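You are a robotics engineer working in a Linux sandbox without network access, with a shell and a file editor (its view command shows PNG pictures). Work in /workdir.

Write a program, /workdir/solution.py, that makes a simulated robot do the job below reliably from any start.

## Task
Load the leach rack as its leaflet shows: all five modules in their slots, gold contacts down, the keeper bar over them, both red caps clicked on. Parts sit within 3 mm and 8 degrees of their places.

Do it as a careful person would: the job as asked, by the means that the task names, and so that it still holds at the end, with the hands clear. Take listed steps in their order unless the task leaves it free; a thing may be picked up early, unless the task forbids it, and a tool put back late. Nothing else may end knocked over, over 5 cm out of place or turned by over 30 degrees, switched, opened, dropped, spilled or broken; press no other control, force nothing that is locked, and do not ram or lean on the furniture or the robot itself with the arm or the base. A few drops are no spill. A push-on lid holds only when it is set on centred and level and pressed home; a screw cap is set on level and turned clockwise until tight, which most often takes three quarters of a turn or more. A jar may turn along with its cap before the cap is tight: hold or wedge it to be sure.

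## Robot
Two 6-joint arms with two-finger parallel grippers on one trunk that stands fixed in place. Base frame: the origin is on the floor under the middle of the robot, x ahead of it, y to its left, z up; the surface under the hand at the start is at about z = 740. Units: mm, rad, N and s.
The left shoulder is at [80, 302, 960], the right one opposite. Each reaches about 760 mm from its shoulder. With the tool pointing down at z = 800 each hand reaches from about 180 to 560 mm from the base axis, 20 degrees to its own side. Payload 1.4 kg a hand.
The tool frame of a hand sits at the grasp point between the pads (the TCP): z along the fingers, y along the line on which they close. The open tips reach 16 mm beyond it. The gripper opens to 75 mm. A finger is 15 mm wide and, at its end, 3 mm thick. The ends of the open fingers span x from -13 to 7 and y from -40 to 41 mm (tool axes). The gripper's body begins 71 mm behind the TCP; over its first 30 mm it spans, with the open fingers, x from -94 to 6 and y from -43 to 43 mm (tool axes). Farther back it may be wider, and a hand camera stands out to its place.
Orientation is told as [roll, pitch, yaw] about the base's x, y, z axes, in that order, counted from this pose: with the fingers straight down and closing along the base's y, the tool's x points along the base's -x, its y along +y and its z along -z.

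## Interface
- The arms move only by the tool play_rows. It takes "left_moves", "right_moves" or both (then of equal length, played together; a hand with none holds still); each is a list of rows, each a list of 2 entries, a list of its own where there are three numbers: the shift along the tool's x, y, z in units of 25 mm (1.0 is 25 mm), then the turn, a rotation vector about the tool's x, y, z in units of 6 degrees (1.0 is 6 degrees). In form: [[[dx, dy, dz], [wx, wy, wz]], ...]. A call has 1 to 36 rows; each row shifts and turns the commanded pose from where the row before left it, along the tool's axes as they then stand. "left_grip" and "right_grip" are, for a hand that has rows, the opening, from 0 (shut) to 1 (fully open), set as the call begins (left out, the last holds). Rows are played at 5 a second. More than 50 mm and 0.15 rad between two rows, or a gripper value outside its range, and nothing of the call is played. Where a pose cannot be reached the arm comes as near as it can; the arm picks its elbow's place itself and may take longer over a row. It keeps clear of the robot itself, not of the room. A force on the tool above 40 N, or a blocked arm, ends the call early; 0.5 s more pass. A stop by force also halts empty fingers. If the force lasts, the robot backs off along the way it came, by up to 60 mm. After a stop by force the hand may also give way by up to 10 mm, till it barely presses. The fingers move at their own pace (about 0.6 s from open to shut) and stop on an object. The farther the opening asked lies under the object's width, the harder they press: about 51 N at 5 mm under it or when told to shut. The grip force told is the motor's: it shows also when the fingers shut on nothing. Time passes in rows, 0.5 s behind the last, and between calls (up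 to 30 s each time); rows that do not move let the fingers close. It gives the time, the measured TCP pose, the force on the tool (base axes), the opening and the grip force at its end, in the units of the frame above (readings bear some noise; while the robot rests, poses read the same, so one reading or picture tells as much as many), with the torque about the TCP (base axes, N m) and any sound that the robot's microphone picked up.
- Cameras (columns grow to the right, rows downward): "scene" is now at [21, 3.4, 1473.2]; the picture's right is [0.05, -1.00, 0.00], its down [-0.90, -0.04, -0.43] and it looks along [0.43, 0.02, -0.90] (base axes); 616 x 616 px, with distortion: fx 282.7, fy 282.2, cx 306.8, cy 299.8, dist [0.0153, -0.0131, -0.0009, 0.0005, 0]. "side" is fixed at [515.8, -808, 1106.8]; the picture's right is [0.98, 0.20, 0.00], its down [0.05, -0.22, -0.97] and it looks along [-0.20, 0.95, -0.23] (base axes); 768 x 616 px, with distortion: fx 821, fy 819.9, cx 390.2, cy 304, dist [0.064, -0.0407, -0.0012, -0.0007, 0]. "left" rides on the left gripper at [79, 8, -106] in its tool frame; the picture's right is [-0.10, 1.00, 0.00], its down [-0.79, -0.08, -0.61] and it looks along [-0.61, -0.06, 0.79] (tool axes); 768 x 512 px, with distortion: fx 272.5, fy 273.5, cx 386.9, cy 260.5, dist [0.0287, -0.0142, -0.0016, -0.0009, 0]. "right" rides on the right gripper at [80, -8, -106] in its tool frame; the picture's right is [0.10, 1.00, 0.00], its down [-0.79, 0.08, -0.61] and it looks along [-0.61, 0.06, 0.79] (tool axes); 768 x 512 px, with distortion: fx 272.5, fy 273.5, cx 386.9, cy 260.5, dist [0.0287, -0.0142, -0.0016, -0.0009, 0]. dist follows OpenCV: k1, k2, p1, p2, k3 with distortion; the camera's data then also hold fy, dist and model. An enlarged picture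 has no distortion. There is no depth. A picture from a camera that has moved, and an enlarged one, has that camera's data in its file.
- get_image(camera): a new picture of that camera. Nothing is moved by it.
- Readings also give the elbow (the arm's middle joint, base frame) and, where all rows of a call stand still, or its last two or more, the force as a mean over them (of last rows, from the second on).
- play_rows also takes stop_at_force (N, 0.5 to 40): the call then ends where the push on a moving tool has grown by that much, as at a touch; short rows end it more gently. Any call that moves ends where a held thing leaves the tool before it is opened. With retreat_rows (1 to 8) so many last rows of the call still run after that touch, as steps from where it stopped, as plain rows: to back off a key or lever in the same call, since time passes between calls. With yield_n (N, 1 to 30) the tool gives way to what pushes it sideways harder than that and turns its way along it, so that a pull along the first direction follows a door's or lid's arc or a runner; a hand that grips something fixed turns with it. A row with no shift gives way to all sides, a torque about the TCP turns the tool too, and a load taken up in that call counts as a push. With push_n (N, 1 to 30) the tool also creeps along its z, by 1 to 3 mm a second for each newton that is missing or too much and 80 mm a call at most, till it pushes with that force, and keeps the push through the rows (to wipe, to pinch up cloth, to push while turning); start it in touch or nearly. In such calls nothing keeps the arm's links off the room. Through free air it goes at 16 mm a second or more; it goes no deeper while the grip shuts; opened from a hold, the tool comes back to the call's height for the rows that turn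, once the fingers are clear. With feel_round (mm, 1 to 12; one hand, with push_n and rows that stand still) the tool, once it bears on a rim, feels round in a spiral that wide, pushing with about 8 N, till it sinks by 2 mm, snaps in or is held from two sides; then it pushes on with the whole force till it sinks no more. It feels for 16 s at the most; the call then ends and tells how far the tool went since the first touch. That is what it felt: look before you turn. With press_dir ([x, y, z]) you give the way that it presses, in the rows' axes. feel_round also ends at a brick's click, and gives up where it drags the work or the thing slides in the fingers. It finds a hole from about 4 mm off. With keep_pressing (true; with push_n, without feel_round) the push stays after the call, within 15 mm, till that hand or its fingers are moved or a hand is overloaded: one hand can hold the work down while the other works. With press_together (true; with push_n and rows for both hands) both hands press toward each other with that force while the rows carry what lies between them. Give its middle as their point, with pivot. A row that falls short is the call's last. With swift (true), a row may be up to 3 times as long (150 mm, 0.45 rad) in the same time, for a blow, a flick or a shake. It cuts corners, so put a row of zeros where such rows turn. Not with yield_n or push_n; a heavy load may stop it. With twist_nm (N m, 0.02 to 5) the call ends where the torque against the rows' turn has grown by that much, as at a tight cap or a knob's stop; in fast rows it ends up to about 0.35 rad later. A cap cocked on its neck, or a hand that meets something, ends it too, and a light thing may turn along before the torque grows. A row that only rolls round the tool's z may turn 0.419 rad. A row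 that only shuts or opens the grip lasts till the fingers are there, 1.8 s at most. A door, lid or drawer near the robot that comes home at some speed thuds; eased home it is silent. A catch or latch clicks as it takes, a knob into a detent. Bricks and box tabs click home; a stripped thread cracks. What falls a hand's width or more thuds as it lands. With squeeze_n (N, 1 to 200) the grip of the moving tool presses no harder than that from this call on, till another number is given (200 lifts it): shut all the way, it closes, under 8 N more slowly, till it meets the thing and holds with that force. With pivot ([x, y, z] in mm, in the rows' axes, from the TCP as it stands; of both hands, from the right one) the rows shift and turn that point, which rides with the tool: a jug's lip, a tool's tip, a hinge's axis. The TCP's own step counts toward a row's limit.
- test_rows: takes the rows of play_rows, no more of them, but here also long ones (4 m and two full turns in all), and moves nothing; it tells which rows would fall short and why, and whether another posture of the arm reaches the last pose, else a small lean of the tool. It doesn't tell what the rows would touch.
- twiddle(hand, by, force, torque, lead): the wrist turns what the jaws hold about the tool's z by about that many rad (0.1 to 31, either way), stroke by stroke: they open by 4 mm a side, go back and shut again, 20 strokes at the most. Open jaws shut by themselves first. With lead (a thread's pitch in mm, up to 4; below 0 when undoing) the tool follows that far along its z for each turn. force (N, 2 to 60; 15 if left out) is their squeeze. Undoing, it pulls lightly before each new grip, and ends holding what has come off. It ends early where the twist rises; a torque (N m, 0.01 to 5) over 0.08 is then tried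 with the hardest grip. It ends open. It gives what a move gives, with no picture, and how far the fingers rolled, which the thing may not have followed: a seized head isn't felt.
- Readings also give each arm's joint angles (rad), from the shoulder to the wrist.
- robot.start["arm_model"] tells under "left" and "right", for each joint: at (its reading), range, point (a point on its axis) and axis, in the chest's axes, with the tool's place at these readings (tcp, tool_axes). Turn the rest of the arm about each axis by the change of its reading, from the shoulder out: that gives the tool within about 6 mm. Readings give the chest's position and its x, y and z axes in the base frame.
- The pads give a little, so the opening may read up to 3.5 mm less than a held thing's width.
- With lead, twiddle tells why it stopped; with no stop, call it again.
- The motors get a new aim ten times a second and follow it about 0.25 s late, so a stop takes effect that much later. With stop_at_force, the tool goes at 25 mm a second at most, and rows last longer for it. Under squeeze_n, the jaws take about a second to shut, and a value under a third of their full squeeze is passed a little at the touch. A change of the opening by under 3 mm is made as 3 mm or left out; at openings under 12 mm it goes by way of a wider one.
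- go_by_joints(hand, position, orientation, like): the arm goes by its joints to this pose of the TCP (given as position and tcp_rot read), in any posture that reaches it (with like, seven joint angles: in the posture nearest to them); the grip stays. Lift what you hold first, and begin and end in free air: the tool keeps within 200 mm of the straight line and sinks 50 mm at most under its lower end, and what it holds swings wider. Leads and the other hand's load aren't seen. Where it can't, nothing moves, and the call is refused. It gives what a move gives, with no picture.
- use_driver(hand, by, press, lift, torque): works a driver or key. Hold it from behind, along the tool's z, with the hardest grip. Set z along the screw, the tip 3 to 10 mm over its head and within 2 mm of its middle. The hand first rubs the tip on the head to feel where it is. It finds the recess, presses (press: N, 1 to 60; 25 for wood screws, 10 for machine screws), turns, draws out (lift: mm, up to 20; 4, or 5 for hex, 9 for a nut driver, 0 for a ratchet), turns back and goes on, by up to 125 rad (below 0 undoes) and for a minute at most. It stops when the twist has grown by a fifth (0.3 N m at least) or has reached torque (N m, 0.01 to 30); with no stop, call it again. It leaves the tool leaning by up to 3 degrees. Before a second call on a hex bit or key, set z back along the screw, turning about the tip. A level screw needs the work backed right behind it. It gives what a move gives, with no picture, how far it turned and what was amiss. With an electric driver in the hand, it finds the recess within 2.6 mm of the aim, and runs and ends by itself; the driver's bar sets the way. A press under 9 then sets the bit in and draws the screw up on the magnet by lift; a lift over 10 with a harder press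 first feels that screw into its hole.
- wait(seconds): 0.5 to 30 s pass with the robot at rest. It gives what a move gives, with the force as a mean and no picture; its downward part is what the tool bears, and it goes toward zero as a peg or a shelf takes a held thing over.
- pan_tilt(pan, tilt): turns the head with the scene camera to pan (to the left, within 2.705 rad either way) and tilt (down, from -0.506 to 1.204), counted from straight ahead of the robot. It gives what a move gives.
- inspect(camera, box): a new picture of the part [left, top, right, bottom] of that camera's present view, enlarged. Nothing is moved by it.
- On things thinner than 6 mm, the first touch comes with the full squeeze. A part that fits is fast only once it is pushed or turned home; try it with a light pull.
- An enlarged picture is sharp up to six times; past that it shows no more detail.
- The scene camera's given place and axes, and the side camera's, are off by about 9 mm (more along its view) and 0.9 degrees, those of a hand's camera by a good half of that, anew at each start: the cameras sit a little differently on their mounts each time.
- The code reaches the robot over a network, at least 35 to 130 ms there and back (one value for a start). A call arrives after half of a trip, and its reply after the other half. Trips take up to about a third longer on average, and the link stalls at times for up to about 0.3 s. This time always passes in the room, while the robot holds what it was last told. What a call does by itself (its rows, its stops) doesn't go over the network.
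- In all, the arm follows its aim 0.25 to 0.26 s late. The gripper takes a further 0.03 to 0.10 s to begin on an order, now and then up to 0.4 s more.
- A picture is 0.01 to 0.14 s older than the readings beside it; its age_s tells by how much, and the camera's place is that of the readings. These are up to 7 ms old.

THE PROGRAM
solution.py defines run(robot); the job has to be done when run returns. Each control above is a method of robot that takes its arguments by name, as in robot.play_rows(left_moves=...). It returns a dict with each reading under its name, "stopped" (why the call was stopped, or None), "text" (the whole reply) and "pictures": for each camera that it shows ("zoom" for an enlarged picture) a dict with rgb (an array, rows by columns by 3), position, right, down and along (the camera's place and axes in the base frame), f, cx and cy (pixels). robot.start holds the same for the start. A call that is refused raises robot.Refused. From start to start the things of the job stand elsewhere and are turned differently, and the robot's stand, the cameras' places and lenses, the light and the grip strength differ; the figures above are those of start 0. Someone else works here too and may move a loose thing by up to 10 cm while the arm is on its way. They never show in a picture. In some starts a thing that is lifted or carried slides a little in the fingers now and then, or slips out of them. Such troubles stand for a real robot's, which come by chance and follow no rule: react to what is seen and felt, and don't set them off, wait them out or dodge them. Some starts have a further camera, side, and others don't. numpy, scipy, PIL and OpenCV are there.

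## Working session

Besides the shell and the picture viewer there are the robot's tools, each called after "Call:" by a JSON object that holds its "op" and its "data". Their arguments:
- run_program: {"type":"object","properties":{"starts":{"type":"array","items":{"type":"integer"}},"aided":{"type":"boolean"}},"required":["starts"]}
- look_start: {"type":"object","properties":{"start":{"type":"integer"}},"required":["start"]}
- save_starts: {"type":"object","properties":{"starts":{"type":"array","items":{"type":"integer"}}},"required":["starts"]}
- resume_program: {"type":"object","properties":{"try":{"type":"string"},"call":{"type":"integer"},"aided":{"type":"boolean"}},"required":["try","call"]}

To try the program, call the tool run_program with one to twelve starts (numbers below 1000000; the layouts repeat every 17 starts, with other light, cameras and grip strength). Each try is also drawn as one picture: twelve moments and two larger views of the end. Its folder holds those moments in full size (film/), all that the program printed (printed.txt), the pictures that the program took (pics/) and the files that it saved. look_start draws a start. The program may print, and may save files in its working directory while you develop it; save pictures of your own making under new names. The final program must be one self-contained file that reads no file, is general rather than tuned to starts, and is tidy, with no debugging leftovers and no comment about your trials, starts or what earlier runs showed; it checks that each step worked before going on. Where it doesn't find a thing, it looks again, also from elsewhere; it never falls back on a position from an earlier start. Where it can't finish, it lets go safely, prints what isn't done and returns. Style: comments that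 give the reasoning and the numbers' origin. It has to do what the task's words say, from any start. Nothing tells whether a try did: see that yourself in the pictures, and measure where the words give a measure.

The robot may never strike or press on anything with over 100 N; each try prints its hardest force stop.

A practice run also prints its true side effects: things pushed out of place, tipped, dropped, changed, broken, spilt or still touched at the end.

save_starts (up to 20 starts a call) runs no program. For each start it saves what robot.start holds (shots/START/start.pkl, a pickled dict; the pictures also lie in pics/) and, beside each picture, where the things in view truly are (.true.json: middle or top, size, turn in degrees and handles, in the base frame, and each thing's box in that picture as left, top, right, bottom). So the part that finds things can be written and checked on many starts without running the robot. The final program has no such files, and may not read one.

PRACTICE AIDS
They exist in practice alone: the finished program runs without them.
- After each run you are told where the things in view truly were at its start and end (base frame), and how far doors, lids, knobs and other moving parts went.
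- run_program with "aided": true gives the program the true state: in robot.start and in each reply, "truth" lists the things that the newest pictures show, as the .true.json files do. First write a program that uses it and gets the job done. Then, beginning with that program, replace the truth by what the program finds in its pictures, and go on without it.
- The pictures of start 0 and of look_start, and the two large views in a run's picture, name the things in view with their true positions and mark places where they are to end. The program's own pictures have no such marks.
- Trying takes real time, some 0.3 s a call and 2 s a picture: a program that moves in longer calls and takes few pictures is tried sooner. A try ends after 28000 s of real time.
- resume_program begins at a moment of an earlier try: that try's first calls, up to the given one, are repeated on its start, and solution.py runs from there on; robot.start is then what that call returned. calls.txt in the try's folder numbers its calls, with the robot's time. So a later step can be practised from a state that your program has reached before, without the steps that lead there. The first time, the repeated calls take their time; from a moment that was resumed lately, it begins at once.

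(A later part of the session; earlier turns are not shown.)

```bash
cd /workdir && cat src/d_job.py
```

```text
# ---------------------------------------------------------------- finding things

def blobs(shape, view, z):
    """Level poses at height z for each whole patch of the shape's tint that has about its length."""
    image = view.tinted(shape.tint)
    scale = view.scale(view.on_plane(view.size / 2, z))[0]
    poses = []
    for threshold, thinnest in shape.patches:
        mask = cv2.morphologyEx((image > threshold).astype(np.uint8), cv2.MORPH_CLOSE, disc(4 * scale))
        mask = cv2.morphologyEx(mask, cv2.MORPH_OPEN, disc(thinnest * scale))
        for contour in cv2.findContours(mask, cv2.RETR_LIST, cv2.CHAIN_APPROX_NONE)[0]:
            if len(contour) < shape.size[0] * scale or not view.inside(contour[:, 0], 0).all():
                continue
            ground = view.on_plane(contour[:, 0], z + shape.corners[:, 2].mean())
            middle, (length, width), angle = cv2.minAreaRect(ground[:, :2].astype(np.float32))
            if width > length:
                length, width, angle = width, length, angle + 90
            # Seen at a slant, a thing's height adds to both its length and its width.
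            extra = 1.3 * shape.size[2] + 6
            if 0.7 * shape.size[0] < length < shape.size[0] + extra and width < shape.size[1] + extra:
                if all(np.hypot(*(pose[:2, 3] - middle)) > 3 for pose in poses):
                    poses.append(level([*middle, z], angle * DEG))
    return poses


def disc(width):
    return cv2.getStructuringElement(cv2.MORPH_ELLIPSE, (int(width) | 1,) * 2)


def settle(shape, pose, view, others, span, doubt):
    """Search within span mm of the pose, coarsely and then finely, and fit the best place."""
    start = pose
    while True:
        step = max(span / 8, 0.8)
        turn = step / shape.size[0] * 2
        turns = {} if shape.round else {"yaw": (min(4 * turn, 0.25), min(turn, 0.06))}
        start = search(shape, start, view, others, grid(x=(span, step), y=(span, step), **turns), step)
        if step < 1.6:
            return Fit(shape, pose, doubt, [view], others, start)
        span = 2.5 * step


def best_of(fits):
    return max(fits, key=lambda fit: sum(fit.share))


def footing(shape, pose):
    """The level pose under a thing that lies aslant."""
    return level([*pose[:2, 3], apply(pose, shape.corners)[:, 2].min()], yaw_of(pose))


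def has_its_colour(shape, pose, view, others, rack):
    """Whether the part's tint shows just inside its outline; chips and labels may hide most of it.

    The light's cast is taken from the rack's white plate. A part's tint is some 3 above that, or more.
    """
    inside = apply(pose, 0.85 * shape.outline(view, pose, others)[0] + 0.15 * shape.corners.mean(0))
    part, plate = (sample(view.tinted(shape.tint), view.pixels(points))
                   for points in (inside, apply(rack, rim(146, 142, 8))))
    return np.percentile(part, 75) - np.median(plate) > 1.8


def end_face(view, middle, axis):
    """Of a cap's end with this middle and axis: whether it has the dark hole, and how uneven it looks."""
    first = unit(np.cross(axis, view.eye - middle) + 1e-6)
    angles = np.arange(32)[:, None] * np.pi / 16
    ring = np.cos(angles) * first + np.sin(angles) * np.cross(axis, first)
    soft = cv2.GaussianBlur(view.rgb, (0, 0), 0.7)
    hole, face = (np.vstack([sample(soft, view.pixels(middle + radius * ring)) for radius in radii])
                  for radii in ([1.8], [4.4, 5.2, 6]))      # the hole's radius is 3 mm, the face's 7
    colour = np.median(face, 0)
    return np.median(hole[:, 0]) < 0.8 * colour[0], np.abs(face - colour).mean() / max(colour[0], 1)


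def cap_fits(pose, view, others):
    """A cap near this pose, fitted as standing and as lying on its side."""
    doubt = spread([4, 4, 1.5], [0.5, 0.5, 20])
    return (Fit(CAP, pose, doubt, [view], others),
            best_of(Fit(CAP_ON_SIDE, pose @ level([0, 0, 0], turn * DEG), doubt, [view], others)
                    for turn in range(-90, 90, 30)))


def cap_attitude(pose, view, others):
    """How a cap lies, from a close view: its shape, its pose, and the share of its outline found.

    Seen along its axis from half above, a lying cap has a standing one's outline. But its ends are
    smooth, to about 2 %, while its fluted side is uneven by 5 % and more.
    """
    standing, lying = cap_fits(pose, view, others)
    hole_up, top = end_face(view, apply(standing.pose, 2 * CAP_MIDDLE), Z)
    middle, axis = apply(lying.pose, CAP_MIDDLE), lying.pose[:3, 0]
    facing = unit(view.eye - middle) @ axis
    hole, end = end_face(view, middle + 8 * np.sign(facing) * axis, axis)
    end_seen = abs(facing) > 0.4
    say('     attitude', np.round([standing.share[0], top, hole_up, lying.share[0], end, hole, facing], 2))
    if standing.share[0] - 6 * top > lying.share[0] - 6 * min(end, 0.1) + 0.3 * (hole and end_seen):
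        return CAP_HOLE_UP if hole_up else CAP, standing.pose, standing.share[0]
    flipped = end_seen and hole == (facing > 0)
    return CAP_ON_SIDE, lying.pose @ level([0, 0, 0], np.pi * flipped), lying.share[0]


def fallen_attitude(shape, pose, view, others):
    """The same for a fallen module. It may lean on something, and its gold edge tells which way round it lies."""
    def resting(tilted):
        """One view tells the distance poorly, so the lowest corner is kept at the height given."""
        height = tilted[2, 3] - footing(shape, tilted)[2, 3] + footing(shape, pose)[2, 3]
        return frame(view.on_plane(view.pixels(tilted[:3, 3]), height)[0], tilted[:3, :3])

    def gold(fit):
        edge = apply(fit.pose @ UPRIGHT, np.linspace(-0.4, 0.4, 40)[:, None] * shape.size[0] * X + Z * 1.7)
        colour = sample(view.rgb, view.pixels(edge))
        return np.mean(colour[:, 0] - colour[:, 2])

    doubt, flat = spread([8, 8, 6], [15, 6, 8]), level(pose[:3, 3], yaw_of(pose))
    best = best_of(settle(shape, resting(flat @ frame(rotation=rot(X * roll * DEG))), view, others, 8, doubt)
                   for roll in (0, -25, 25, -55, 55))
    best = max(best, Fit(shape, best.pose @ level([0, 0, 0], np.pi), doubt, [view], others), key=gold)
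    return shape, resting(best.pose), best.share[0]


# ---------------------------------------------------------------- the job

# The leaflet's steps in their order, as poses in the rack's frame. Within a step the far seat,
# which is the hardest to reach, gets the first choice of the parts.
SEATS = ([(LONG, level([x, 0, 0], 90 * DEG)) for x in LONG_SLOTS[::-1]]
         + [(SHORT, level([x, 0, 0], 90 * DEG)) for x in SHORT_SLOTS[::-1]]
         + [(BAR, level([0, 0, SHOULDER_Z], 0))]
         + [(CAP, level([side * POST_X, 0, SHOULDER_Z + 8], 0)) for side in (1, -1)])
MODULES = len(LONG_SLOTS + SHORT_SLOTS)

# How each thing is handled: the width gripped, the opening to let it go, how far it sinks from
# first touch, and its grips, the best first. A grip is the height of the fingertips over the
# thing's origin, the pads' distance from its middle, and the opening with which they come down.
Handling = collections.namedtuple("Handling", "width free sink grips")
HANDLING = {LONG: Handling(3, 13, SOCKET_Z, [(16, 0, 28), (16, 22, 28), (16, 44, 28), (16, 0, 15)]),
            SHORT: Handling(3, 13, SOCKET_Z, [(16, 0, 28), (16, 16, 28), (16, 0, 15), (16, 24, 28)]),
            LONG_FLAT: Handling(30, 44, 12, [(tip, x, 40) for tip in (6, 14) for x in (0, -20, 20, -45, 45)]),
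            SHORT_FLAT: Handling(30, 44, 12, [(tip, x, 40) for tip in (6, 14) for x in (-20, 20, -10, 10, 0)]),
            BAR: Handling(12, 28, PIN_TIP_Z - SHOULDER_Z, [(12, 0, 38), (12, 14, 38), (17, 0, 26)]),
            CAP: Handling(15.6, 28, PIN_TIP_Z - SHOULDER_Z - 8,
                          [(5, 0, 36), (5, 0, 27), (9.5, 0, 36), (9.5, 0, 27)]),
            CAP_ON_SIDE: Handling(15.6, 32, 0, [(3.5, 0, 36), (3.5, 0, 27)]),
            CAP_HOLE_UP: Handling(15.6, 32, 0, [(3.5, 0, 36), (3.5, 0, 27)]),
            RACK: Handling(12, 36, 0, [(18, POST_X, 36), (22, POST_X, 28)])}
# At -12 degrees a push on the fingertips hardly loads the wrist. Past -50 the hand camera, and
# past 35 the fingers' backs, come down to the height of the fingertips.
LEANS = (-12, -22, -32, 0, 15, -42, -50, 35)
# In the tool frame: the middle of the fingers' ends, and that of the part of the pads that grips.
TIP, PAD = np.array([0.5, 0, 15.5]), np.array([-3, 0, 3.5])
Plan = collections.namedtuple("Plan", "cost arm pose seat grasp opening")
NO_PLAN = Plan(np.inf, *[None] * 5)
STANDING = spread([4, 4, 0.01], [0.01, 0.01, 2])    # the doubt about a rack that can only have slid


def grasp_of(tip, lean, offset):
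    """The tool in a part's frame, its camera toward -x, with the lowest corner of the fingers at height tip."""
    turn = pointing_down(0, lean)
    return frame([-offset - turn[0] @ PAD, 0, tip + 6.5 * abs(np.sin(lean)) - turn[2] @ TIP], turn)


def turned(shape, pose):
    """The poses in which the part looks the same."""
    return [pose @ level([0, 0, 0], 2 * np.pi * k / shape.ways) for k in range(shape.ways)]


def between_pads(held):
    """The held pose after the pads have laid the part's y axis along their own."""
    across = held[:3, 1] * np.sign(held[1, 1])
    turn = rot(np.cross(across, Y)) @ held[:3, :3]
    middle = apply(held, Z * 15) * [1, 0, 1]
    return frame(middle - turn @ Z * 15, turn)


def ends_off(shape, place, pose):
    """How far the two ends of a part at this pose lie from those of its place, in the place's axes."""
    ends = np.outer([-1, 1], X) * (0 if shape.round else shape.size[0] / 2)
    return apply(inverse(place) @ pose, ends) - ends


def holds(arm, shape):
    """Whether the shut fingers have the part between them; the pads give by about 1 mm."""
    return HANDLING[shape].width / 2 - 0.5 < arm.opening < HANDLING[shape].width + 2


def cheapest(plans):
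    return min(plans, key=lambda plan: plan.cost, default=NO_PLAN)


class Job:
    def __init__(self, robot):
        link = Link(robot)
        self.sounds = link.sounds
        self.arms = [Arm(link, side) for side in ("left", "right")]
        self.head = Head(link)
        self.rack = self.board = None
        self.loose = []         # (shape, pose) of the parts that lie about
        self.seated = []        # (shape, pose in the rack's frame)
        self.holders = []       # (shape, pose) of the blocks in which the modules stood
        self.failed = []        # tool poses of grips that came to nothing
        self.vacant = []        # (shape, pose) where a close look did not show the part after all
        self.busy = {}          # the hand, as (shape, pose), of an arm that holds a part out to the other
        self.drawn = 0          # how far the rack has been drawn toward the robot

    # ------------------------------------------------------------ getting to know the place

    @property
    def travel_height(self):
        """A module hangs 33 mm under the TCP, and the bar's handle stands 59 mm over the plate."""
        return (PLATE_Z if self.rack is None else self.rack[2, 3]) + 108

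    def park(self, arm):
        """Beside the board and well over the things there, out of the scene camera's way."""
        goal = frame([290, arm.sign * 440, 960], pointing_down(arm.sign * 20 * DEG, 0))
        if apart(arm.pose, goal) > 30:
            arm.follow(arm.crossing(arm.angles(goal), self.travel_height + 20))
        arm.get_in_step()

    def search_rack(self, middle, doubt):
        """The rack's pose by the scene camera, from pictures round this point."""
        for x, y in itertools.product((0, -130, 130), (0, 200, -200)):
            view = self.head.picture(square(middle + [x, y, 0], 220))
            for pose in blobs(RACK, view, middle[2]):
                close = self.head.picture(square(pose[:3, 3], 110))
                fit = best_of(settle(RACK, way, close, self.surroundings(way)[1:1 + len(self.seated)], 10, doubt)
                              for way in (pose, pose @ level([0, 0, 0], 90 * DEG)))
                if fit.share[0] > 0.7:
                    return max(turned(RACK, fit.pose), key=lambda pose: pose[0, 0])
        raise Trouble("the rack is not to be seen")

    def viewpoint(self, arm, point, yaws, leans, distance):
        """The first of these tool poses in reach from which the hand camera has a free view of the point."""
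        for yaw, lean in itertools.product(yaws, leans):
            turn = pointing_down(arm.sign * yaw * DEG, lean * DEG)
            # The view is free from the picture's top down to the fingertips, 33 degrees off the tool's z.
            goal = frame(point - turn @ (arm.mount[:3, 3] + distance * (rot(-Y * 19 * DEG) @ Z)), turn)
            goal[2, 3] = max(goal[2, 3], self.rack[2, 3] + 90)
            if self.strain(arm, goal, FULL_OPENING, []) < np.inf:
                return goal
        return None

    def calibrate(self, ahead):
        """Find the joints' offsets, the cameras' true poses and the rack's, from looks at the rack."""
        for arm in self.arms:
            self.park(arm)
        self.head.error = np.eye(4)
        self.head.turn_to(ahead)
        by_head = self.search_rack(ahead, spread(15, 2))
        # The scene camera errs most along its view, so the table's height is the better guess there.
        spot = self.head.lens.on_plane(self.head.lens.pixels(by_head[:3, 3]), PLATE_Z)[0]
        self.rack = guess = level(spot, yaw_of(by_head))
        sights = []
        for arm in self.arms:
            self.sight_rack(arm, guess, sights)
            self.park(arm)

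        def misfit(x):
            moved = nudged(self.head.lens.pose, x) @ inverse(self.head.lens.pose) @ by_head
            return np.r_[gap(self.rack, moved) / spread([0.2, 0.2, 0.7], [0.3, 0.3, 0.1]),
                         x / spread([10, 10, 20], 1)]

        self.head.error = nudged(np.eye(4), least_squares(misfit, np.zeros(6)).x)
        view = self.head.picture(square(self.rack[:3, 3], 105))
        fit = settle(RACK, self.rack, view, [], 10, STANDING)
        if fit.share[0] < 0.6 or np.hypot(*gap(self.rack, fit.pose)[:2]) > 3:
            raise Trouble("the rack was moved while the hand cameras measured it")
        board = self.rack @ frame(-Z * 8)
        view = self.head.picture(square(board[:3, 3], 330))
        doubt = spread([50, 50, 0.1], [0.01, 0.01, 10])
        self.board = best_of(settle(BOARD, board @ frame([x, y, 0]), view, [], 24, doubt)
                             for x, y in itertools.product((-40, 0, 40), repeat=2)).pose

    def sight_rack(self, arm, guess, sights):
        """Look at the rack from postures like those of the work, and adjust after each look."""
        views, before = [], len(sights)
        for yaw, leans, distance in ((0, (-5, -20, -35), 270), (-45, (0, -15, -30, -40), 240),
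                                     (-90, (-10, -25, -40), 230), (-75, (-35, -45), 200),
                                     (-20, (-35, -45), 200), (30, (-15, -30, -40), 230)):
            goal = self.viewpoint(arm, self.rack[:3, 3], [yaw], leans, distance)
< truncated lines 280-616 >
...   say('  hover', off.ravel().round(1))
            if not attempt or np.any(np.abs(off) > np.array([1, 0.9, 3]) + min(0.06 * attempt, 0.7)):
                continue
            arm.slide(-Z * (rise + 2), step=7)
            if self.sounds["snap"] > snaps:
                return
            rack, held, _ = self.measure(arm, shape, known)
            off = ends_off(shape, rack @ plan.seat, arm.pose @ held)
            say('  down', dg(gap(rack @ plan.seat, arm.pose @ held)), arm.reply[arm.side + '_contact_force'])
            # A part that has missed stays up by its whole sink, at one end at least, or goes down beside.
            if np.all(np.abs(off) < [5, 2.5, max(6, sink - 6)]):
                if shape is not CAP and off[:, 2].max() > 3:
                    arm.press(12)       # it rubs on one side, and the soft arm pushes with only 5 N
                    say('  pressed', dg(gap(rack @ plan.seat, arm.pose @ held)))
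                if shape is not CAP or self.click(arm, snaps):
                    return
            # It slides off on the side to which it erred, so the next aim goes a little to the other.
            miss = off[:, :2].mean(0)
            aim = np.clip(aim - 0.6 * miss / max(np.linalg.norm(miss), 1), -2, 2)
        raise Trouble(f"the {shape.name} does not go into its place")

    def click(self, arm, snaps):
        """Press the held cap down by steps till it snaps, and tell if it did; more could pry it off again."""
        for force in (7, 10, 13, 16, 20):
            if self.sounds["snap"] > snaps:
                break
            arm.press(force)
            say('  press', force, arm.reply[arm.side + '_contact_force'], self.sounds["snap"])
        return self.sounds["snap"] > snaps

    def seat(self, shape, plan, held):
        """Lower the held part into its seat; after a failure, stand back, look at the rack anew and try again."""
        for tries_left in (2, 1, 0):
            try:
                return self.lower(shape, plan, held)
            except Trouble as trouble:
                if not tries_left or not holds(plan.arm, shape):
                    raise
                print(f"Trying again: {trouble}.")
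                say('TROUBLE in lower', len(_Rec.log), trouble)
                self.take_stock()

    def load(self, shape, plan):
        """Take a loose part to its seat, or else put it back."""
        held = self.take(shape, plan)
        if held is not None:
            self.deliver(shape, plan, held, plan.arm.pose)

    def deliver(self, shape, plan, held, origin):
        """Seat the held part, or else let it go with the tool at the origin."""
        arm = plan.arm
        try:
            if shape is CAP and apart(self.rack @ plan.seat, plan.pose) < 4:
                self.click(arm, self.sounds["snap"])      # it sits on its post already
            else:
                self.seat(shape, plan, held)
        except Trouble:
            if holds(arm, shape):
                self.failed.append(origin)
                self.set_down(arm, shape, origin)
            raise
        self.release(arm, shape)

    def plan_handover(self, shape, pose, seat):
        """The easiest way to hold a fallen module out for the other hand to seat; this plan's seat is a tool pose."""
        # Midway between the arms and 15 degrees short of upright, neither wrist comes to its limit.
        stands = [level([410, 0, self.travel_height + 10], yaw * DEG) @ frame(rotation=rot(-X * 15 * DEG))
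                  for yaw in range(0, 360, 20)]
        things, best = [*self.surroundings(without=pose), *self.ground], NO_PLAN
        picks = [Plan(cost + self.strain(arm, pose @ grasp, opening, things), arm, pose, None, grasp, opening)
                 for cost, arm, grasp, opening in self.grips(shape)]
        for pick in sorted(picks, key=lambda pick: pick.cost)[:24]:
            for stand in stands:
                goal = stand @ inverse(UPRIGHT) @ pick.grasp
                cost = pick.cost + self.strain(pick.arm, goal, pick.opening, things)
                if cost + 2 < best.cost:    # the other hand's part costs 1 at the least; a gain under 1 is not sought
                    self.busy = {pick.arm: (gripper(HANDLING[shape].free), goal)}
                    cost += self.plan(FALLEN[shape], stand, [seat], self.rack).cost
                    best, self.busy = cheapest([best, pick._replace(cost=cost, seat=goal)]), {}
        return best

    def hand_over(self, shape, plan, seat):
        """Pinch a fallen module by its edges and turn it up; the other hand takes it by its faces and seats it."""
        giver, module = plan.arm, FALLEN[shape]
        held = self.take(shape, plan)
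        if held is None:
            return
        origin = giver.pose
        try:
            giver.approach(plan.seat, height=self.travel_height + 25)
            if not holds(giver, shape):
                raise Trouble(f"the {shape.name} has slipped out of the fingers")
            self.busy = {giver: (gripper(HANDLING[shape].free), giver.pose)}
            second = self.plan(module, giver.pose @ between_pads(held) @ UPRIGHT, [seat], self.rack)
            if second.arm is None:
                raise Trouble(f"the other hand does not reach the {shape.name}")
            held = self.take(module, second)
        except Trouble:
            self.park(next(arm for arm in self.arms if arm is not giver))
            if holds(giver, shape):
                self.failed.append(origin)
                self.set_down(giver, shape, origin)
            raise
        finally:
            self.busy = {}
        giver.grip(HANDLING[shape].free)
        giver.slide(-giver.pose[:3, 2] * 50)
        self.park(giver)
        back = [way @ inverse(held) for way in turned(module, level(plan.pose[:3, 3], yaw_of(plan.pose)))]
        self.deliver(module, second, held, min(back, key=lambda goal: self.strain(second.arm, goal, 13, [])))

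    def free_spots(self, shape, pose, more=()):
        """Poses on the board with 25 mm of room for the part, in the rack's frame, the handiest first."""
        things = [*self.surroundings(without=pose), *more]
        spots = [self.board @ level([x, y, 0], yaw * DEG) for x in (-90, -30, 30) for y in range(-240, 241, 30)
                 for yaw in range(0, 360 // shape.ways, 90)]
        spots = [spot for spot in spots if all(clearance(shape, spot, *thing) > 25 for thing in things)]
        spots.sort(key=lambda spot: np.linalg.norm(spot[:2, 3] - [360, np.sign(pose[1, 3]) * 150]))
        return [inverse(self.rack) @ spot for spot in spots]

    def relocate(self, shape, plan):
        """Set a loose part down in another place; the next survey tells how it came to lie."""
        if plan.arm is None:
            raise Trouble(f"a {shape.name} lies out of reach")
        held = self.take(shape, plan)
        if held is not None:
            self.set_down(plan.arm, shape, self.rack @ plan.seat @ inverse(held))
            self.loose = []

    def recover(self, shape, pose, seat):
        """Seat a fallen module; if it lies aslant or hemmed in, pinch it from straight above and lay it in the open."""
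        plan = self.plan_handover(shape, pose, seat) if pose[2, 2] > np.cos(8 * DEG) else NO_PLAN
        if plan.arm:
            return self.hand_over(shape, plan, seat)
        # It may swing upright between the pads, contacts up or down. Let go at a slant, it falls flat either way.
        slant = frame(Z * 12, rot(-X * np.sign(pose[2, 1]) * 25 * DEG))
        spots = [spot @ slant for spot in self.free_spots(shape, pose)[:8]]
        plan = self.plan(shape, footing(shape, pose), spots, self.rack)
        if plan.arm:
            tilt = inverse(pose) @ plan.pose
            plan = plan._replace(pose=pose, grasp=tilt @ plan.grasp, seat=plan.seat @ inverse(tilt))
        self.relocate(shape, plan)

    def move_cap(self):
        """Turn a fallen cap a quarter toward standing; if it can't be turned or seated from there, bring it nearer."""
        shape, pose = next(pair for pair in self.loose if pair[0].name == CAP.name)
        spots = self.free_spots(CAP, pose)
        yaws = [0] if shape.round else range(0, 360, 30)
        seats = [spot @ level([0, 0, 0], yaw * DEG) for spot in spots[:2] for yaw in yaws]
        # The leans allow 70 degrees. It then stands on its rim, and falls the rest when let go.
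        tipped = [spot @ level(Z * 9.5, yaw * DEG) @ frame(rotation=rot(-Y * 70 * DEG)) @ frame(-CAP_MIDDLE)
                  for spot in spots[:3] for yaw in range(0, 360, 45)]

        def with_next_step(plan):
            goals = [SEATS[len(self.seated)][1]] if shape is CAP else tipped
            later = self.plan(shape, self.rack @ plan.seat, goals, self.rack)
            return plan._replace(cost=plan.cost + min(later.cost, 99))

        plan = NO_PLAN if shape is CAP else self.plan(shape, pose, tipped, self.rack)
        if plan.arm is None:
            plans = (self.plan(shape, pose, [seat], self.rack) for seat in seats)
            plan = cheapest(with_next_step(plan) for plan in plans if plan.arm)
        self.relocate(shape, plan)

    def place_rack(self, seats, choices):
        """Draw the rack nearer, or slide it back, as little from its place as these seats allow.

        If the bar or a cap lies in the rack's way, that is put aside instead, and the answer is False.
        """
        def moved(drawn):
            return shifted(self.rack, X * (self.drawn - drawn))

        costs = {}
        for drawn in choices:
            path = [moved(way) for way in np.linspace(self.drawn, drawn, 4) if abs(way - self.drawn) > 6]
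            blocking = [(shape, pose) for shape, pose in self.loose + self.holders
                        if any(clearance(RACK, rack, shape, pose) < 3 for rack in path)]
            if blocking:
                shape, pose = blocking[0]
                # Up to a cost of 6, that of a 50 degree lean, the work can do without the draw.
                if min(costs.values(), default=np.inf) < 6 or shape.name not in (BAR.name, CAP.name):
                    break
                spots = self.free_spots(shape, pose, [(RACK, moved(choices[-1]))])
                self.relocate(shape, self.plan(shape, pose, spots[:8], self.rack))
                return False
            costs[drawn] = max(min(self.choose(shape, seat, moved(drawn)).cost, 99) for shape, seat in seats)
            if costs[drawn] < 3.4:      # about the cost of a 40 degree lean with the elbow still well bent
                break
        drawn = min(costs, key=costs.get, default=self.drawn)
        say('place_rack', costs)
        if abs(drawn - self.drawn) > 6:
            self.slide_rack(X * (self.drawn - drawn))
        return True

    def slide_rack(self, shift):
        """Take the rack by its post and slide it over the board."""
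        things = self.surroundings()
        plan = cheapest(Plan(cost + self.strain(arm, self.rack @ grasp, opening, things)
                             + self.strain(arm, shifted(self.rack @ grasp, shift), opening, []),
                             arm, self.rack, np.eye(4), grasp, opening)
                        for cost, arm, grasp, opening in self.grips(RACK))
        if plan.cost == np.inf:
            raise Trouble("the rack's post is out of reach")
        arm = plan.arm
        self.take(RACK, plan)
        start = arm.pose[:3, 3]
        try:
            # The soft joints give by 10 to 30 mm before the rack follows, so the rest is asked for again.
            for _ in range(4):
                rest = (start + shift - arm.pose[:3, 3]) * [1, 1, 0]
                if np.linalg.norm(rest) < 3:
                    break
                arm.slide(rest, step=6)
        finally:
            shift = (arm.pose[:3, 3] - start) * [1, 1, 0]
            self.rack, self.drawn = shifted(self.rack, shift), self.drawn - shift[0]
            self.release(arm, RACK)
        self.take_stock()
        say('rack now', self.rack[:3, 3], yaw_of(self.rack) / DEG, self.drawn)

    # ------------------------------------------------------------ the whole

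    def next_step(self):
        """Do what the first empty seat needs."""
        done = len(self.seated)
        shape, seat = SEATS[done]
        if not self.knows([shape]):
            self.survey([kind for kind, _ in SEATS[done:]])
        if not self.knows([shape]):
            self.vacant = []        # perhaps it was the close look that erred
            raise Trouble(f"no {shape.name} is to be seen")
        if done == 0 and not self.place_rack([SEATS[0], SEATS[len(LONG_SLOTS)]], (0, 35, 60, 75)):
            return
        # Bar and caps are within reach at 35 mm, which leaves the rack inside the 5 cm allowed.
        if done == MODULES and self.drawn > 41 and not self.place_rack([SEATS[MODULES]], (35,)):
            return
        plan = self.choose(shape, seat, self.rack)
        for kind, pose in self.loose:
            # A fallen module waits till its standing neighbours are gone, unless it lies on the rack.
            if FALLEN.get(kind) is shape and (plan.arm is None or self.floor(pose[:3, 3]) > self.board[2, 3]):
                return self.recover(kind, pose, seat)
        if plan.arm:
            self.load(shape, plan)
        elif shape is CAP:
            self.move_cap()
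        else:
            raise Trouble(f"no {shape.name} is within reach")

    def work(self):
        for tries_left, y in zip((3, 2, 1, 0), (0, 0, 300, -300)):
            try:
                self.calibrate(np.array([470, y, PLATE_Z]))
                break
            except Trouble as trouble:
                say('TROUBLE', len(_Rec.log), trouble)
                if not tries_left:
                    raise
                print(f"Trying again: {trouble}.")
        say(self.rack[:3, 3], round(yaw_of(self.rack) / DEG, 1), [a.offsets.round(3) for a in self.arms])
        setbacks = 0
        for _ in range(4 * len(SEATS)):
            try:
                self.take_stock()
                if len(self.seated) == len(SEATS):
                    return
                self.next_step()
            except Trouble as trouble:
                say('TROUBLE', len(_Rec.log), trouble)
                setbacks, self.loose = setbacks + 1, []
                if setbacks > 8:
                    raise
                print(f"Trying again: {trouble}.")
        raise Trouble("the steps do not get on")


def run(robot):
    job = Job(robot)
    try:
        job.work()
        print("The rack is loaded: five modules, the keeper bar and both caps.")
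    except (Trouble, robot.Refused) as trouble:
        missing = collections.Counter(shape.name for shape, _ in SEATS[len(job.seated):])
        print(f"Not finished: {trouble}. Not in place:", ", ".join(f"{n} x {name}" for name, n in missing.items()))
        for arm in job.arms:
            with contextlib.suppress(Trouble, robot.Refused):
                job.park(arm)
```

```bash
cd /workdir && sed -n 278,618p src/d_job.py
```

```text
                                     (-20, (-35, -45), 200), (30, (-15, -30, -40), 230)):
            goal = self.viewpoint(arm, self.rack[:3, 3], [yaw], leans, distance)
            if goal is None:
                continue
            arm.approach(goal, height=self.travel_height + 20, opening=FULL_OPENING)
            view = arm.picture()
            views.append(view)
            if len(views) == 1:
                arm.mount = find_mount(arm.side, views)
                view.pose = arm.pose @ arm.mount
            for rise in (0, -20, 20):
                fit = settle(RACK, shifted(self.rack, Z * rise), view, [], 45, spread(20, 5))
                fit = Fit(RACK, fit.pose, spread(20, 5), [view], reaches=(6, 3, 3, 1.5, 0.8, 0.8))
                if fit.share[0] > 0.8:
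                    sights.append((arm, arm.motors, inverse(view.pose) @ fit.pose))
                    self.adjust(guess, sights)
                    break
        if len(sights) - before < 2:
            raise Trouble(f"the {arm.side} hand's camera does not make out the rack")
        arm.mount = find_mount(arm.side, views)
        self.adjust(guess, sights)

    def adjust(self, guess, sights):
        """Set the joints' offsets and the rack's pose so that all sights of it agree."""
        middles = {arm: arm.angles(frame([400, arm.sign * 150, 820], pointing_down(0, 0))) for arm in self.arms}

        def unpack(x):
            return dict(zip(self.arms, (x[:6], x[6:12]))), level(guess[:3, 3] + x[12:15], yaw_of(guess) + x[15])

        def misfit(x):
            offsets, rack = unpack(x)
            off = [gap(rack, arm.chain.pose(q + offsets[arm]) @ arm.mount @ seen) for arm, q, seen in sights]
            # The offsets may turn the tool by degrees, but they shift it by some millimetres only.
            shifts = [gap(arm.chain.pose(q), arm.chain.pose(q + offsets[arm]))[:3] for arm, q in middles.items()]
            return np.r_[np.ravel(off / spread(0.7, 0.2)), np.ravel(shifts) / 5,
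                         x[:12] / 0.06, x[12:] / [15, 15, 10, 0.02]]

        offsets, self.rack = unpack(least_squares(misfit, np.zeros(16), x_scale="jac").x)
        for arm in self.arms:
            arm.offsets = offsets[arm]

    @property
    def ground(self):
        return (BOARD, self.board), (TABLE, self.board)

    def floor(self, point):
        """The height of what a thing at this place would stand on."""
        for shape, pose in ((RACK, self.rack), (BOARD, self.board)):
            if np.all(np.abs(apply(inverse(pose), point)[:2]) < shape.size[:2] / 2):
                return pose[2, 3]
        return self.board[2, 3] - 8

    def surroundings(self, rack=None, without=None):
        """All that is known to stand about, as (shape, pose): first the rack, then what it holds."""
        rack = self.rack if rack is None else rack
        things = [(RACK, rack)] + [(shape, rack @ seat) for shape, seat in self.seated]
        return things + [(shape, pose) for shape, pose in self.loose if pose is not without] + self.holders

    def readings(self, shape, pose, view):
        """The ways in which a patch of the part's colour at this pose may be that part, as (shape, pose, share)."""
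        others = self.surroundings()[:1 + len(self.seated)]
        if any(kind is shape and shape.hides(place, view, [pose[:3, 3]])[0] for kind, place in others):
            return      # it is one that has been seated
        # Modules begin in their holders; only later may one have fallen.
        for flat in [flat for flat, module in FALLEN.items() if module is shape and self.holders]:
            yield fallen_attitude(flat, pose, view, others + self.holders)
        if shape in HOLDERS:
            if pose[2, 3] > self.board[2, 3] + 4:
                return      # on the rack a module stands only in a seat
            others.append((HOLDERS[shape], pose))
        doubt = spread([8, 8, 0.7], [5, 5, 8] if shape is BAR else [0.5, 0.5, 8])
        fit = settle(shape, pose, view, others, 8, doubt)
        if shape is BAR and fit.share[0] < 0.7:     # across the board's 8 mm edge it lies aslant
            fit = best_of([fit] + [settle(shape, pose @ frame(rotation=rot(X * roll * DEG)), view, others, 8, doubt)
                                   for roll in (-7, 7)])
        # How a cap lies is told from near by; here any attitude will do.
        yield shape, fit.pose, (best_of(cap_fits(fit.pose, view, others)) if shape is CAP else fit).share[0]

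    def spot_parts(self, view):
        """What looks like a loose part in this view, as (shape, pose, share of its outline found)."""
        for kind in (BAR, CAP, LONG, SHORT):
            for patch in blobs(kind, view, self.board[2, 3]):
                patch[:3, 3] = view.on_plane(view.pixels(patch[:3, 3]), self.floor(patch[:3, 3]))[0]
                # The leaflet stands behind the board, and its drawings match up to 3/4 of an outline.
                behind = apply(inverse(self.board), patch[:3, 3])[0] > BOARD.size[0] / 2
                for shape, pose, share in self.readings(kind, patch, view):
                    whole = view.inside(view.pixels(apply(pose, shape.corners))).all()
                    if shape.name != CAP.name: say('      spot', len(_Rec.log), shape.name, shape in FALLEN, round(share, 2), pose[:3, 3].round(), round(yaw_of(pose) / DEG), 'roll', round(np.arcsin(pose[2, 1]) / DEG), round(np.arcsin(pose[2, 0]) / DEG))
                    if whole and share > (0.82 if behind or shape is CAP else 0.55):
                        yield shape, pose, share

    def sift(self, finds, wanted):
        """The best finds for the parts wanted; the long ones first, as a piece of the bar may pass for a module."""
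        def order(find):
            shape, pose, share = find
            # From the side, standing and fallen modules look much alike; but only holders keep one standing.
            in_holders = shape in HOLDERS and any(np.abs(ends_off(shape, way, pose)).max() < 7
                                                  for _, home in self.holders for way in turned(shape, home))
            return -round(shape.size[0]), -share - in_holders

        kept, seated = [], self.surroundings()[1:1 + len(self.seated)]
        for shape, pose, _ in sorted(finds, key=order):
            needed = sum(kind.name == shape.name for kind, _ in kept) < wanted.count(FALLEN.get(shape, shape))
            refuted = any(kind is shape and apart(pose, place) < 10 for kind, place in self.vacant)
            if needed and not refuted and all(apart(pose, place) > 14 and clearance(shape, pose, kind, place) > 0
                                              for kind, place in kept + seated):
                kept.append((shape, pose))
        return kept

    def views_of_table(self):
        """Pictures of the board, then of the table round it, then the same places from the hands."""
        near = [(0, -180), (0, 180), (0, 0)]
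        far = list(itertools.product((-110, 110), (-90, 90, -270, 270)))
        between = list(itertools.product((-110, 110), (0, -180, 180)))     # so that one picture has the whole bar
        for x, y in near + far + between:
            yield self.head.picture(square(apply(self.board, [x, y, 0]), 150))
        for x, y in sorted(far, key=lambda tile: (tile[1] > 0, tile[0], tile[1])):
            arm, other = self.arms if y > 0 else self.arms[::-1]
            point = apply(self.board, [x, y, 0])
            goal = self.viewpoint(arm, point, (0, -45, -90), (-5, -20, -35), 260)
            if goal is not None:
                self.park(other)
                arm.approach(goal, height=self.travel_height + 20, opening=FULL_OPENING)
                yield arm.picture()

    def survey(self, wanted):
        """Look over the whole board, and go on looking while fewer parts are known than wanted lists."""
        self.loose, finds = [], []
        for number, view in enumerate(self.views_of_table()):
            finds += self.spot_parts(view)
            self.loose = self.sift(finds, wanted)
            if number >= 2 and self.knows(wanted):
                break
        for shape, pose in self.loose:
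            if shape in HOLDERS and len(self.holders) < MODULES and all(apart(pose, at) > 20 for _, at in self.holders):
                self.holders.append((HOLDERS[shape], pose))
        say('survey', number, [(shape.name, pose[:3, 3].round()) for shape, pose in self.loose])
        for arm in self.arms:
            self.park(arm)

    def knows(self, wanted):
        have = collections.Counter(shape.name for shape, _ in self.loose)
        return not collections.Counter(shape.name for shape in wanted) - have

    def take_stock(self):
        """With the hands out of the way, see where the rack stands and how many seats are filled."""
        for arm in self.arms:
            self.park(arm)
        view = self.head.picture(square(self.rack[:3, 3] + Z * 20, 105))
        fit = settle(RACK, self.rack, view, self.surroundings()[1:], 10, STANDING)
        if fit.share[0] > 0.6:
            self.rack = fit.pose
        else:       # someone has given it a new place
            self.rack, self.drawn = self.search_rack(self.rack[:3, 3], STANDING * 3), 0
            view = self.head.picture(square(self.rack[:3, 3] + Z * 20, 105))
        expected = SEATS[:len(self.seated) + 1]
        self.seated = []
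        for number, (shape, seat) in enumerate(expected):
            others = [(RACK, self.rack)] + [(kind, self.rack @ at) for kind, at in expected if at is not seat]
            doubt = {CAP: spread([0.3, 0.3, 3], 0.5), BAR: spread([0.7, 0.7, 3], 0.5)}.get(
                shape, spread([3, 0.5, 3], [1, 3, 0.5]))
            fit = Fit(shape, self.rack @ seat, doubt, [view], others)
            rise = ends_off(shape, self.rack @ seat, fit.pose)[:, 2].max()
            if seat is expected[-1][1]: say('  check', len(_Rec.log), shape.name, rise.round(1), np.round(fit.share, 2))
            if fit.share[0] < 0.4 or not has_its_colour(shape, fit.pose, view, others, self.rack):
                break
            # A cap that has not clicked stands 1.8 mm high; the picture alone must be sure of less.
            unheard = shape is CAP and self.sounds["snap"] - self.sounds["pop"] < number - MODULES
            if rise > (0.7 if unheard else 5 if shape is BAR else 3):
                self.loose = [(shape, fit.pose)] + [pair for pair in self.loose if pair[0].name != shape.name]
                break
            self.seated.append((shape, seat))

    # ------------------------------------------------------------ choosing hand and grip

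    def strain(self, arm, goal, opening, things):
        """How hard a tool pose is on reach, joint limits and elbow room; infinite where it won't do."""
        q, error = arm.chain.solve(shifted(goal, Z * 45), arm.chain.zero)
        margin = np.minimum(q - arm.chain.low, arm.chain.high - q)
        if error > 0.1 or margin.min() < 0.12:
            return np.inf
        hand = gripper(opening)
        room = min([clearance(hand, goal, STAND, np.eye(4)) - 12]
                   + [clearance(hand, goal, shape, pose) for shape, pose in things
                      if apart(pose, goal) < 130 + shape.size[:2].max() / 2])
        if room < 1:
            return np.inf
        outside = self.board is not None and clearance(hand, goal, MARGINS, self.board) < 0
        # A grip like one that has failed is tried again only when others have, too.
        failures = sum(np.all(np.abs(gap(goal, other)) < spread(15, 6)) for other in self.failed)
        return ((0.5 / margin[2]) ** 2 + (0.15 / np.delete(margin, 2).min()) ** 2 + (3 / room) ** 2
                + 5 * outside + 2 * failures)

    def grips(self, shape):
        """All ways to grip the thing, as (cost, arm, grasp, opening)."""
        sides = (0, 90, 180, 270) if shape is CAP_ON_SIDE else (0, 180) if shape in FALLEN else (0,)
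        for (rank, (tip, offset, opening)), lean, side, arm in itertools.product(
                enumerate(HANDLING[shape].grips), LEANS, sides, [arm for arm in self.arms if arm not in self.busy]):
            grasp = level([0, 0, 0], side * DEG) @ grasp_of(tip, lean * DEG, offset)
            yield ((lean + 12) / 22) ** 2 + 0.3 * rank, arm, grasp, opening

    def plan(self, shape, pose, seats, rack):
        """The easiest way to take the part from its pose to one of the seats, given in the frame of that rack."""
        at_start = [*self.surroundings(without=pose), *self.ground, *self.busy.values()]
        at_seat = [*self.surroundings(rack, without=pose), *self.ground]
        best = NO_PLAN
        for cost, arm, grasp, opening in self.grips(shape):
            if cost > best.cost:
                continue
            taking, start = min(((self.strain(arm, way @ grasp, opening, at_start), way)
                                 for way in turned(shape, pose)), key=lambda pair: pair[0])
            if cost + taking < best.cost:
                putting, end = min(((self.strain(arm, rack @ way @ grasp, HANDLING[shape].free, at_seat), way)
                                    for seat in seats for way in turned(shape, seat)), key=lambda pair: pair[0])
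                best = cheapest([best, Plan(cost + taking + putting, arm, start, end, grasp, opening)])
        return best

    def choose(self, shape, seat, rack):
        """The easiest plan for any of the loose parts that belong in this seat."""
        return cheapest(self.plan(shape, pose, [seat], rack) for kind, pose in self.loose if kind is shape)

    # ------------------------------------------------------------ taking and seating a part

    def take(self, shape, plan):
        """Grip the part and give its pose in the tool frame; None for one that lies otherwise than thought."""
        arm, pose, views = plan.arm, plan.pose, []
        say(shape.name, arm.side, round(plan.cost, 2), pose[:3, 3].round(), 'lean', round(np.arcsin(plan.grasp[0, 2]) / DEG), plan.grasp[:3, 3].round(1), plan.opening, 'yaws', round(yaw_of(plan.pose) / DEG), round(yaw_of(plan.seat) / DEG), shape.ways)
        self.loose = [pair for pair in self.loose if apart(pair[1], pose) > 1]
        others = [thing for thing in [*self.surroundings(), *self.busy.values()]
                  if thing[0] is not RACK or shape is not RACK]
        self.failed.append(pose @ plan.grasp)
        doubt = {BAR: spread([4, 6, 4], 5), CAP_ON_SIDE: spread([4, 6, 1.5], [0.5, 0.5, 15])}.get(
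            shape, spread([4, 6, 4], 4) if shape in FALLEN or self.busy else spread([4, 6, 1.5], [1, 0.3, 4]))
        for rise in (60, 0, 0, 0, 0, 0):
            arm.approach(shifted(pose @ plan.grasp, Z * rise), 30 if rise else 38,
                         self.travel_height if rise else None, plan.opening)
            views[1:] = [arm.picture(np.vstack([square(corner, 15) for corner in apply(pose, shape.corners)]))]
            alone = settle(shape, pose, views[-1], others, 12 if rise else 5, doubt)
            # The first look and the latest lie apart, so together they tell the distance.
            fit = Fit(shape, plan.pose, doubt, views, others, alone.pose)
            # How it lies is judged from up here; lower down, the hand's shadow is on it.
            if rise and (shape.name == CAP.name or shape in FALLEN):
                kind, place, share = (fallen_attitude(shape, fit.pose, views[0], others) if shape in FALLEN
                                      else cap_attitude(fit.pose, views[0], others))
                say('   near', round(share, 2), dg(gap(pose, place))) if shape in FALLEN else 0
                turn = 0 if kind.round else np.linalg.norm(gap(pose, place)[3:])
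                if share > 0.6 and (kind is not shape or turn > 25 * DEG):
                    say('   lies otherwise', kind.ways, kind is CAP, place[:3, 3].round(), round(yaw_of(place) / DEG))
                    self.failed.pop()
                    self.loose.append((kind, place))
                    return None
            pose = fit.pose
            off = gap(pose @ frame(plan.grasp[:3, 3]), arm.pose @ frame(rotation=plan.grasp[:3, :3].T))
            say('   take', len(_Rec.log), rise, dg(off), np.round(alone.share + fit.share, 2), dg(gap(plan.pose, pose)))
            if max(alone.share[0], fit.share[-1]) < 0.3:
                self.vacant.append((shape, plan.pose))
                raise Trouble(f"the {shape.name} is not where it was")
            if not rise and np.all(np.abs(off[:3]) < [2.5, 2, 1.5]):
                break
        if shape in FALLEN:     # it is 3 mm thick, so the fingertips have to bear on what it lies on
            arm.slide(-Z * HANDLING[shape].sink, step=3)
            say('   sunk', dg(gap(pose @ plan.grasp, arm.pose)), arm.reply[arm.side + '_contact_force'])
        arm.grip(0)
        if shape in FALLEN or self.busy: say('   opening', arm.opening)
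        # A module that leans steeply may swing upright between the pads.
        if not holds(arm, shape) and not holds(arm, FALLEN.get(shape, shape)):
            arm.grip(plan.opening)
            raise Trouble(f"the fingers missed the {shape.name}")
        self.failed.pop()
        return inverse(arm.pose) @ pose

    def release(self, arm, shape):
        """Take the push off, open the fingers and draw them straight up."""
        arm.wanted = arm.motors
        arm.play([arm.wanted - arm.lags()] * 2)
        arm.grip(HANDLING[shape].free)
        arm.slide(Z * 40)

    def set_down(self, arm, shape, goal):
        """Let go of the held part with the tool at the goal; if it lands on something, try again first."""
        for _ in range(3):
            with contextlib.suppress(Trouble):
                arm.approach(shifted(goal, Z * 15), height=self.travel_height)
                arm.slide(-Z * 15, step=5)
            if apart(arm.pose, goal) < 8:
                break
        self.release(arm, shape)

    def measure(self, arm, shape, held):
        """The rack's pose in this arm's reckoning, the part's in the tool frame, and whether both cameras saw it."""
        if not holds(arm, shape):
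            raise Trouble(f"the {shape.name} has slipped out of the fingers")
        part = arm.pose @ between_pads(held)
        near = arm.picture(np.vstack([apply(self.rack, RACK.corners), apply(part, shape.corners)]))
        far = self.head.picture(square(self.rack[:3, 3] + Z * 30, 105))
        far.hiding = near.hiding
        hidden = self.surroundings()[1:] + [(shape, part)]
        by_hand = settle(RACK, self.rack, near, hidden, 6, spread([4, 4, 1.5], [0.5, 0.5, 2]))
        by_head = settle(RACK, self.rack, far, hidden, 6, STANDING)
        # The arm may hide the plate from the scene camera, and the modules may hide it from a low hand.
        if by_hand.share[0] < 0.5 and by_head.share[0] < 0.7:
            raise Trouble("the rack is not where it was")
        self.rack = by_head.pose if by_head.share[0] >= 0.7 else self.rack
        rack = by_hand.pose if by_hand.share[0] >= 0.5 else self.rack
        far.pose = rack @ inverse(self.rack) @ far.pose
        hidden = self.surroundings(rack)
        # The pads fix the part sideways; in their plane it may have slid or turned. The hand camera
        # sees a module edge on, so there the scene camera leads the search. It tells the distance of a
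        # cap poorly, so that is sought only up and down, the way its weight and the pin push it.
        doubt = spread([0.8, 0.3, 2] if shape is CAP else [3, 0.3, 2], [0.4, 2, 0.4])
        fit = Fit(shape, part, doubt, [near, far], hidden)
        for step, enough in ((1, 1.8), (2.5, 1.0)):
            if sum(fit.share) < enough:
                spans = {} if shape is CAP else {"x": (10 * step, step), "pitch": (8 * step * DEG, 2 * step * DEG)}
                steps = grid(z=(8 * step, step), **spans)
                start = search(shape, part, far if shape in HOLDERS else near, hidden, steps, step)
                slid = Fit(shape, start, doubt, [near, far], hidden)
                if sum(slid.share) > sum(fit.share) + 0.15:
                    fit = slid
                    say('     slid', step)
        say('   measure', len(_Rec.log), np.round(by_hand.share + by_head.share, 2), dg(gap(self.rack, rack)), np.round(fit.share, 2), dg(gap(part, fit.pose)))
        return rack, inverse(arm.pose) @ fit.pose, min(fit.share) > 0.5

    def lower(self, shape, plan, held):
        """Bring the held part over its seat, by sight, and let it down into it.

        The arm comes to rest a good millimetre off, anew each time, and a seat takes about as much.
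        """
        arm, sink, rack, snaps = plan.arm, HANDLING[shape].sink, self.rack, self.sounds["snap"]
        known = held        # what one camera alone tells is not built upon, lest its errors add up
        aim = np.zeros(2)
        for attempt in range(30):
            rise = sink + (4 if attempt else 20)
            hover = plan.seat @ frame([*aim, rise])
            arm.approach(rack @ hover @ inverse(held), height=None if attempt else self.travel_height)
            rack, held, sure = self.measure(arm, shape, known)
            known = held if sure else known
            off = ends_off(shape, rack @ hover, arm.pose @ held)
            say('  hover', off.ravel().round(1))
            if not attempt or np.any(np.abs(off) > np.array([1, 0.9, 3]) + min(0.06 * attempt, 0.7)):
                continue
```

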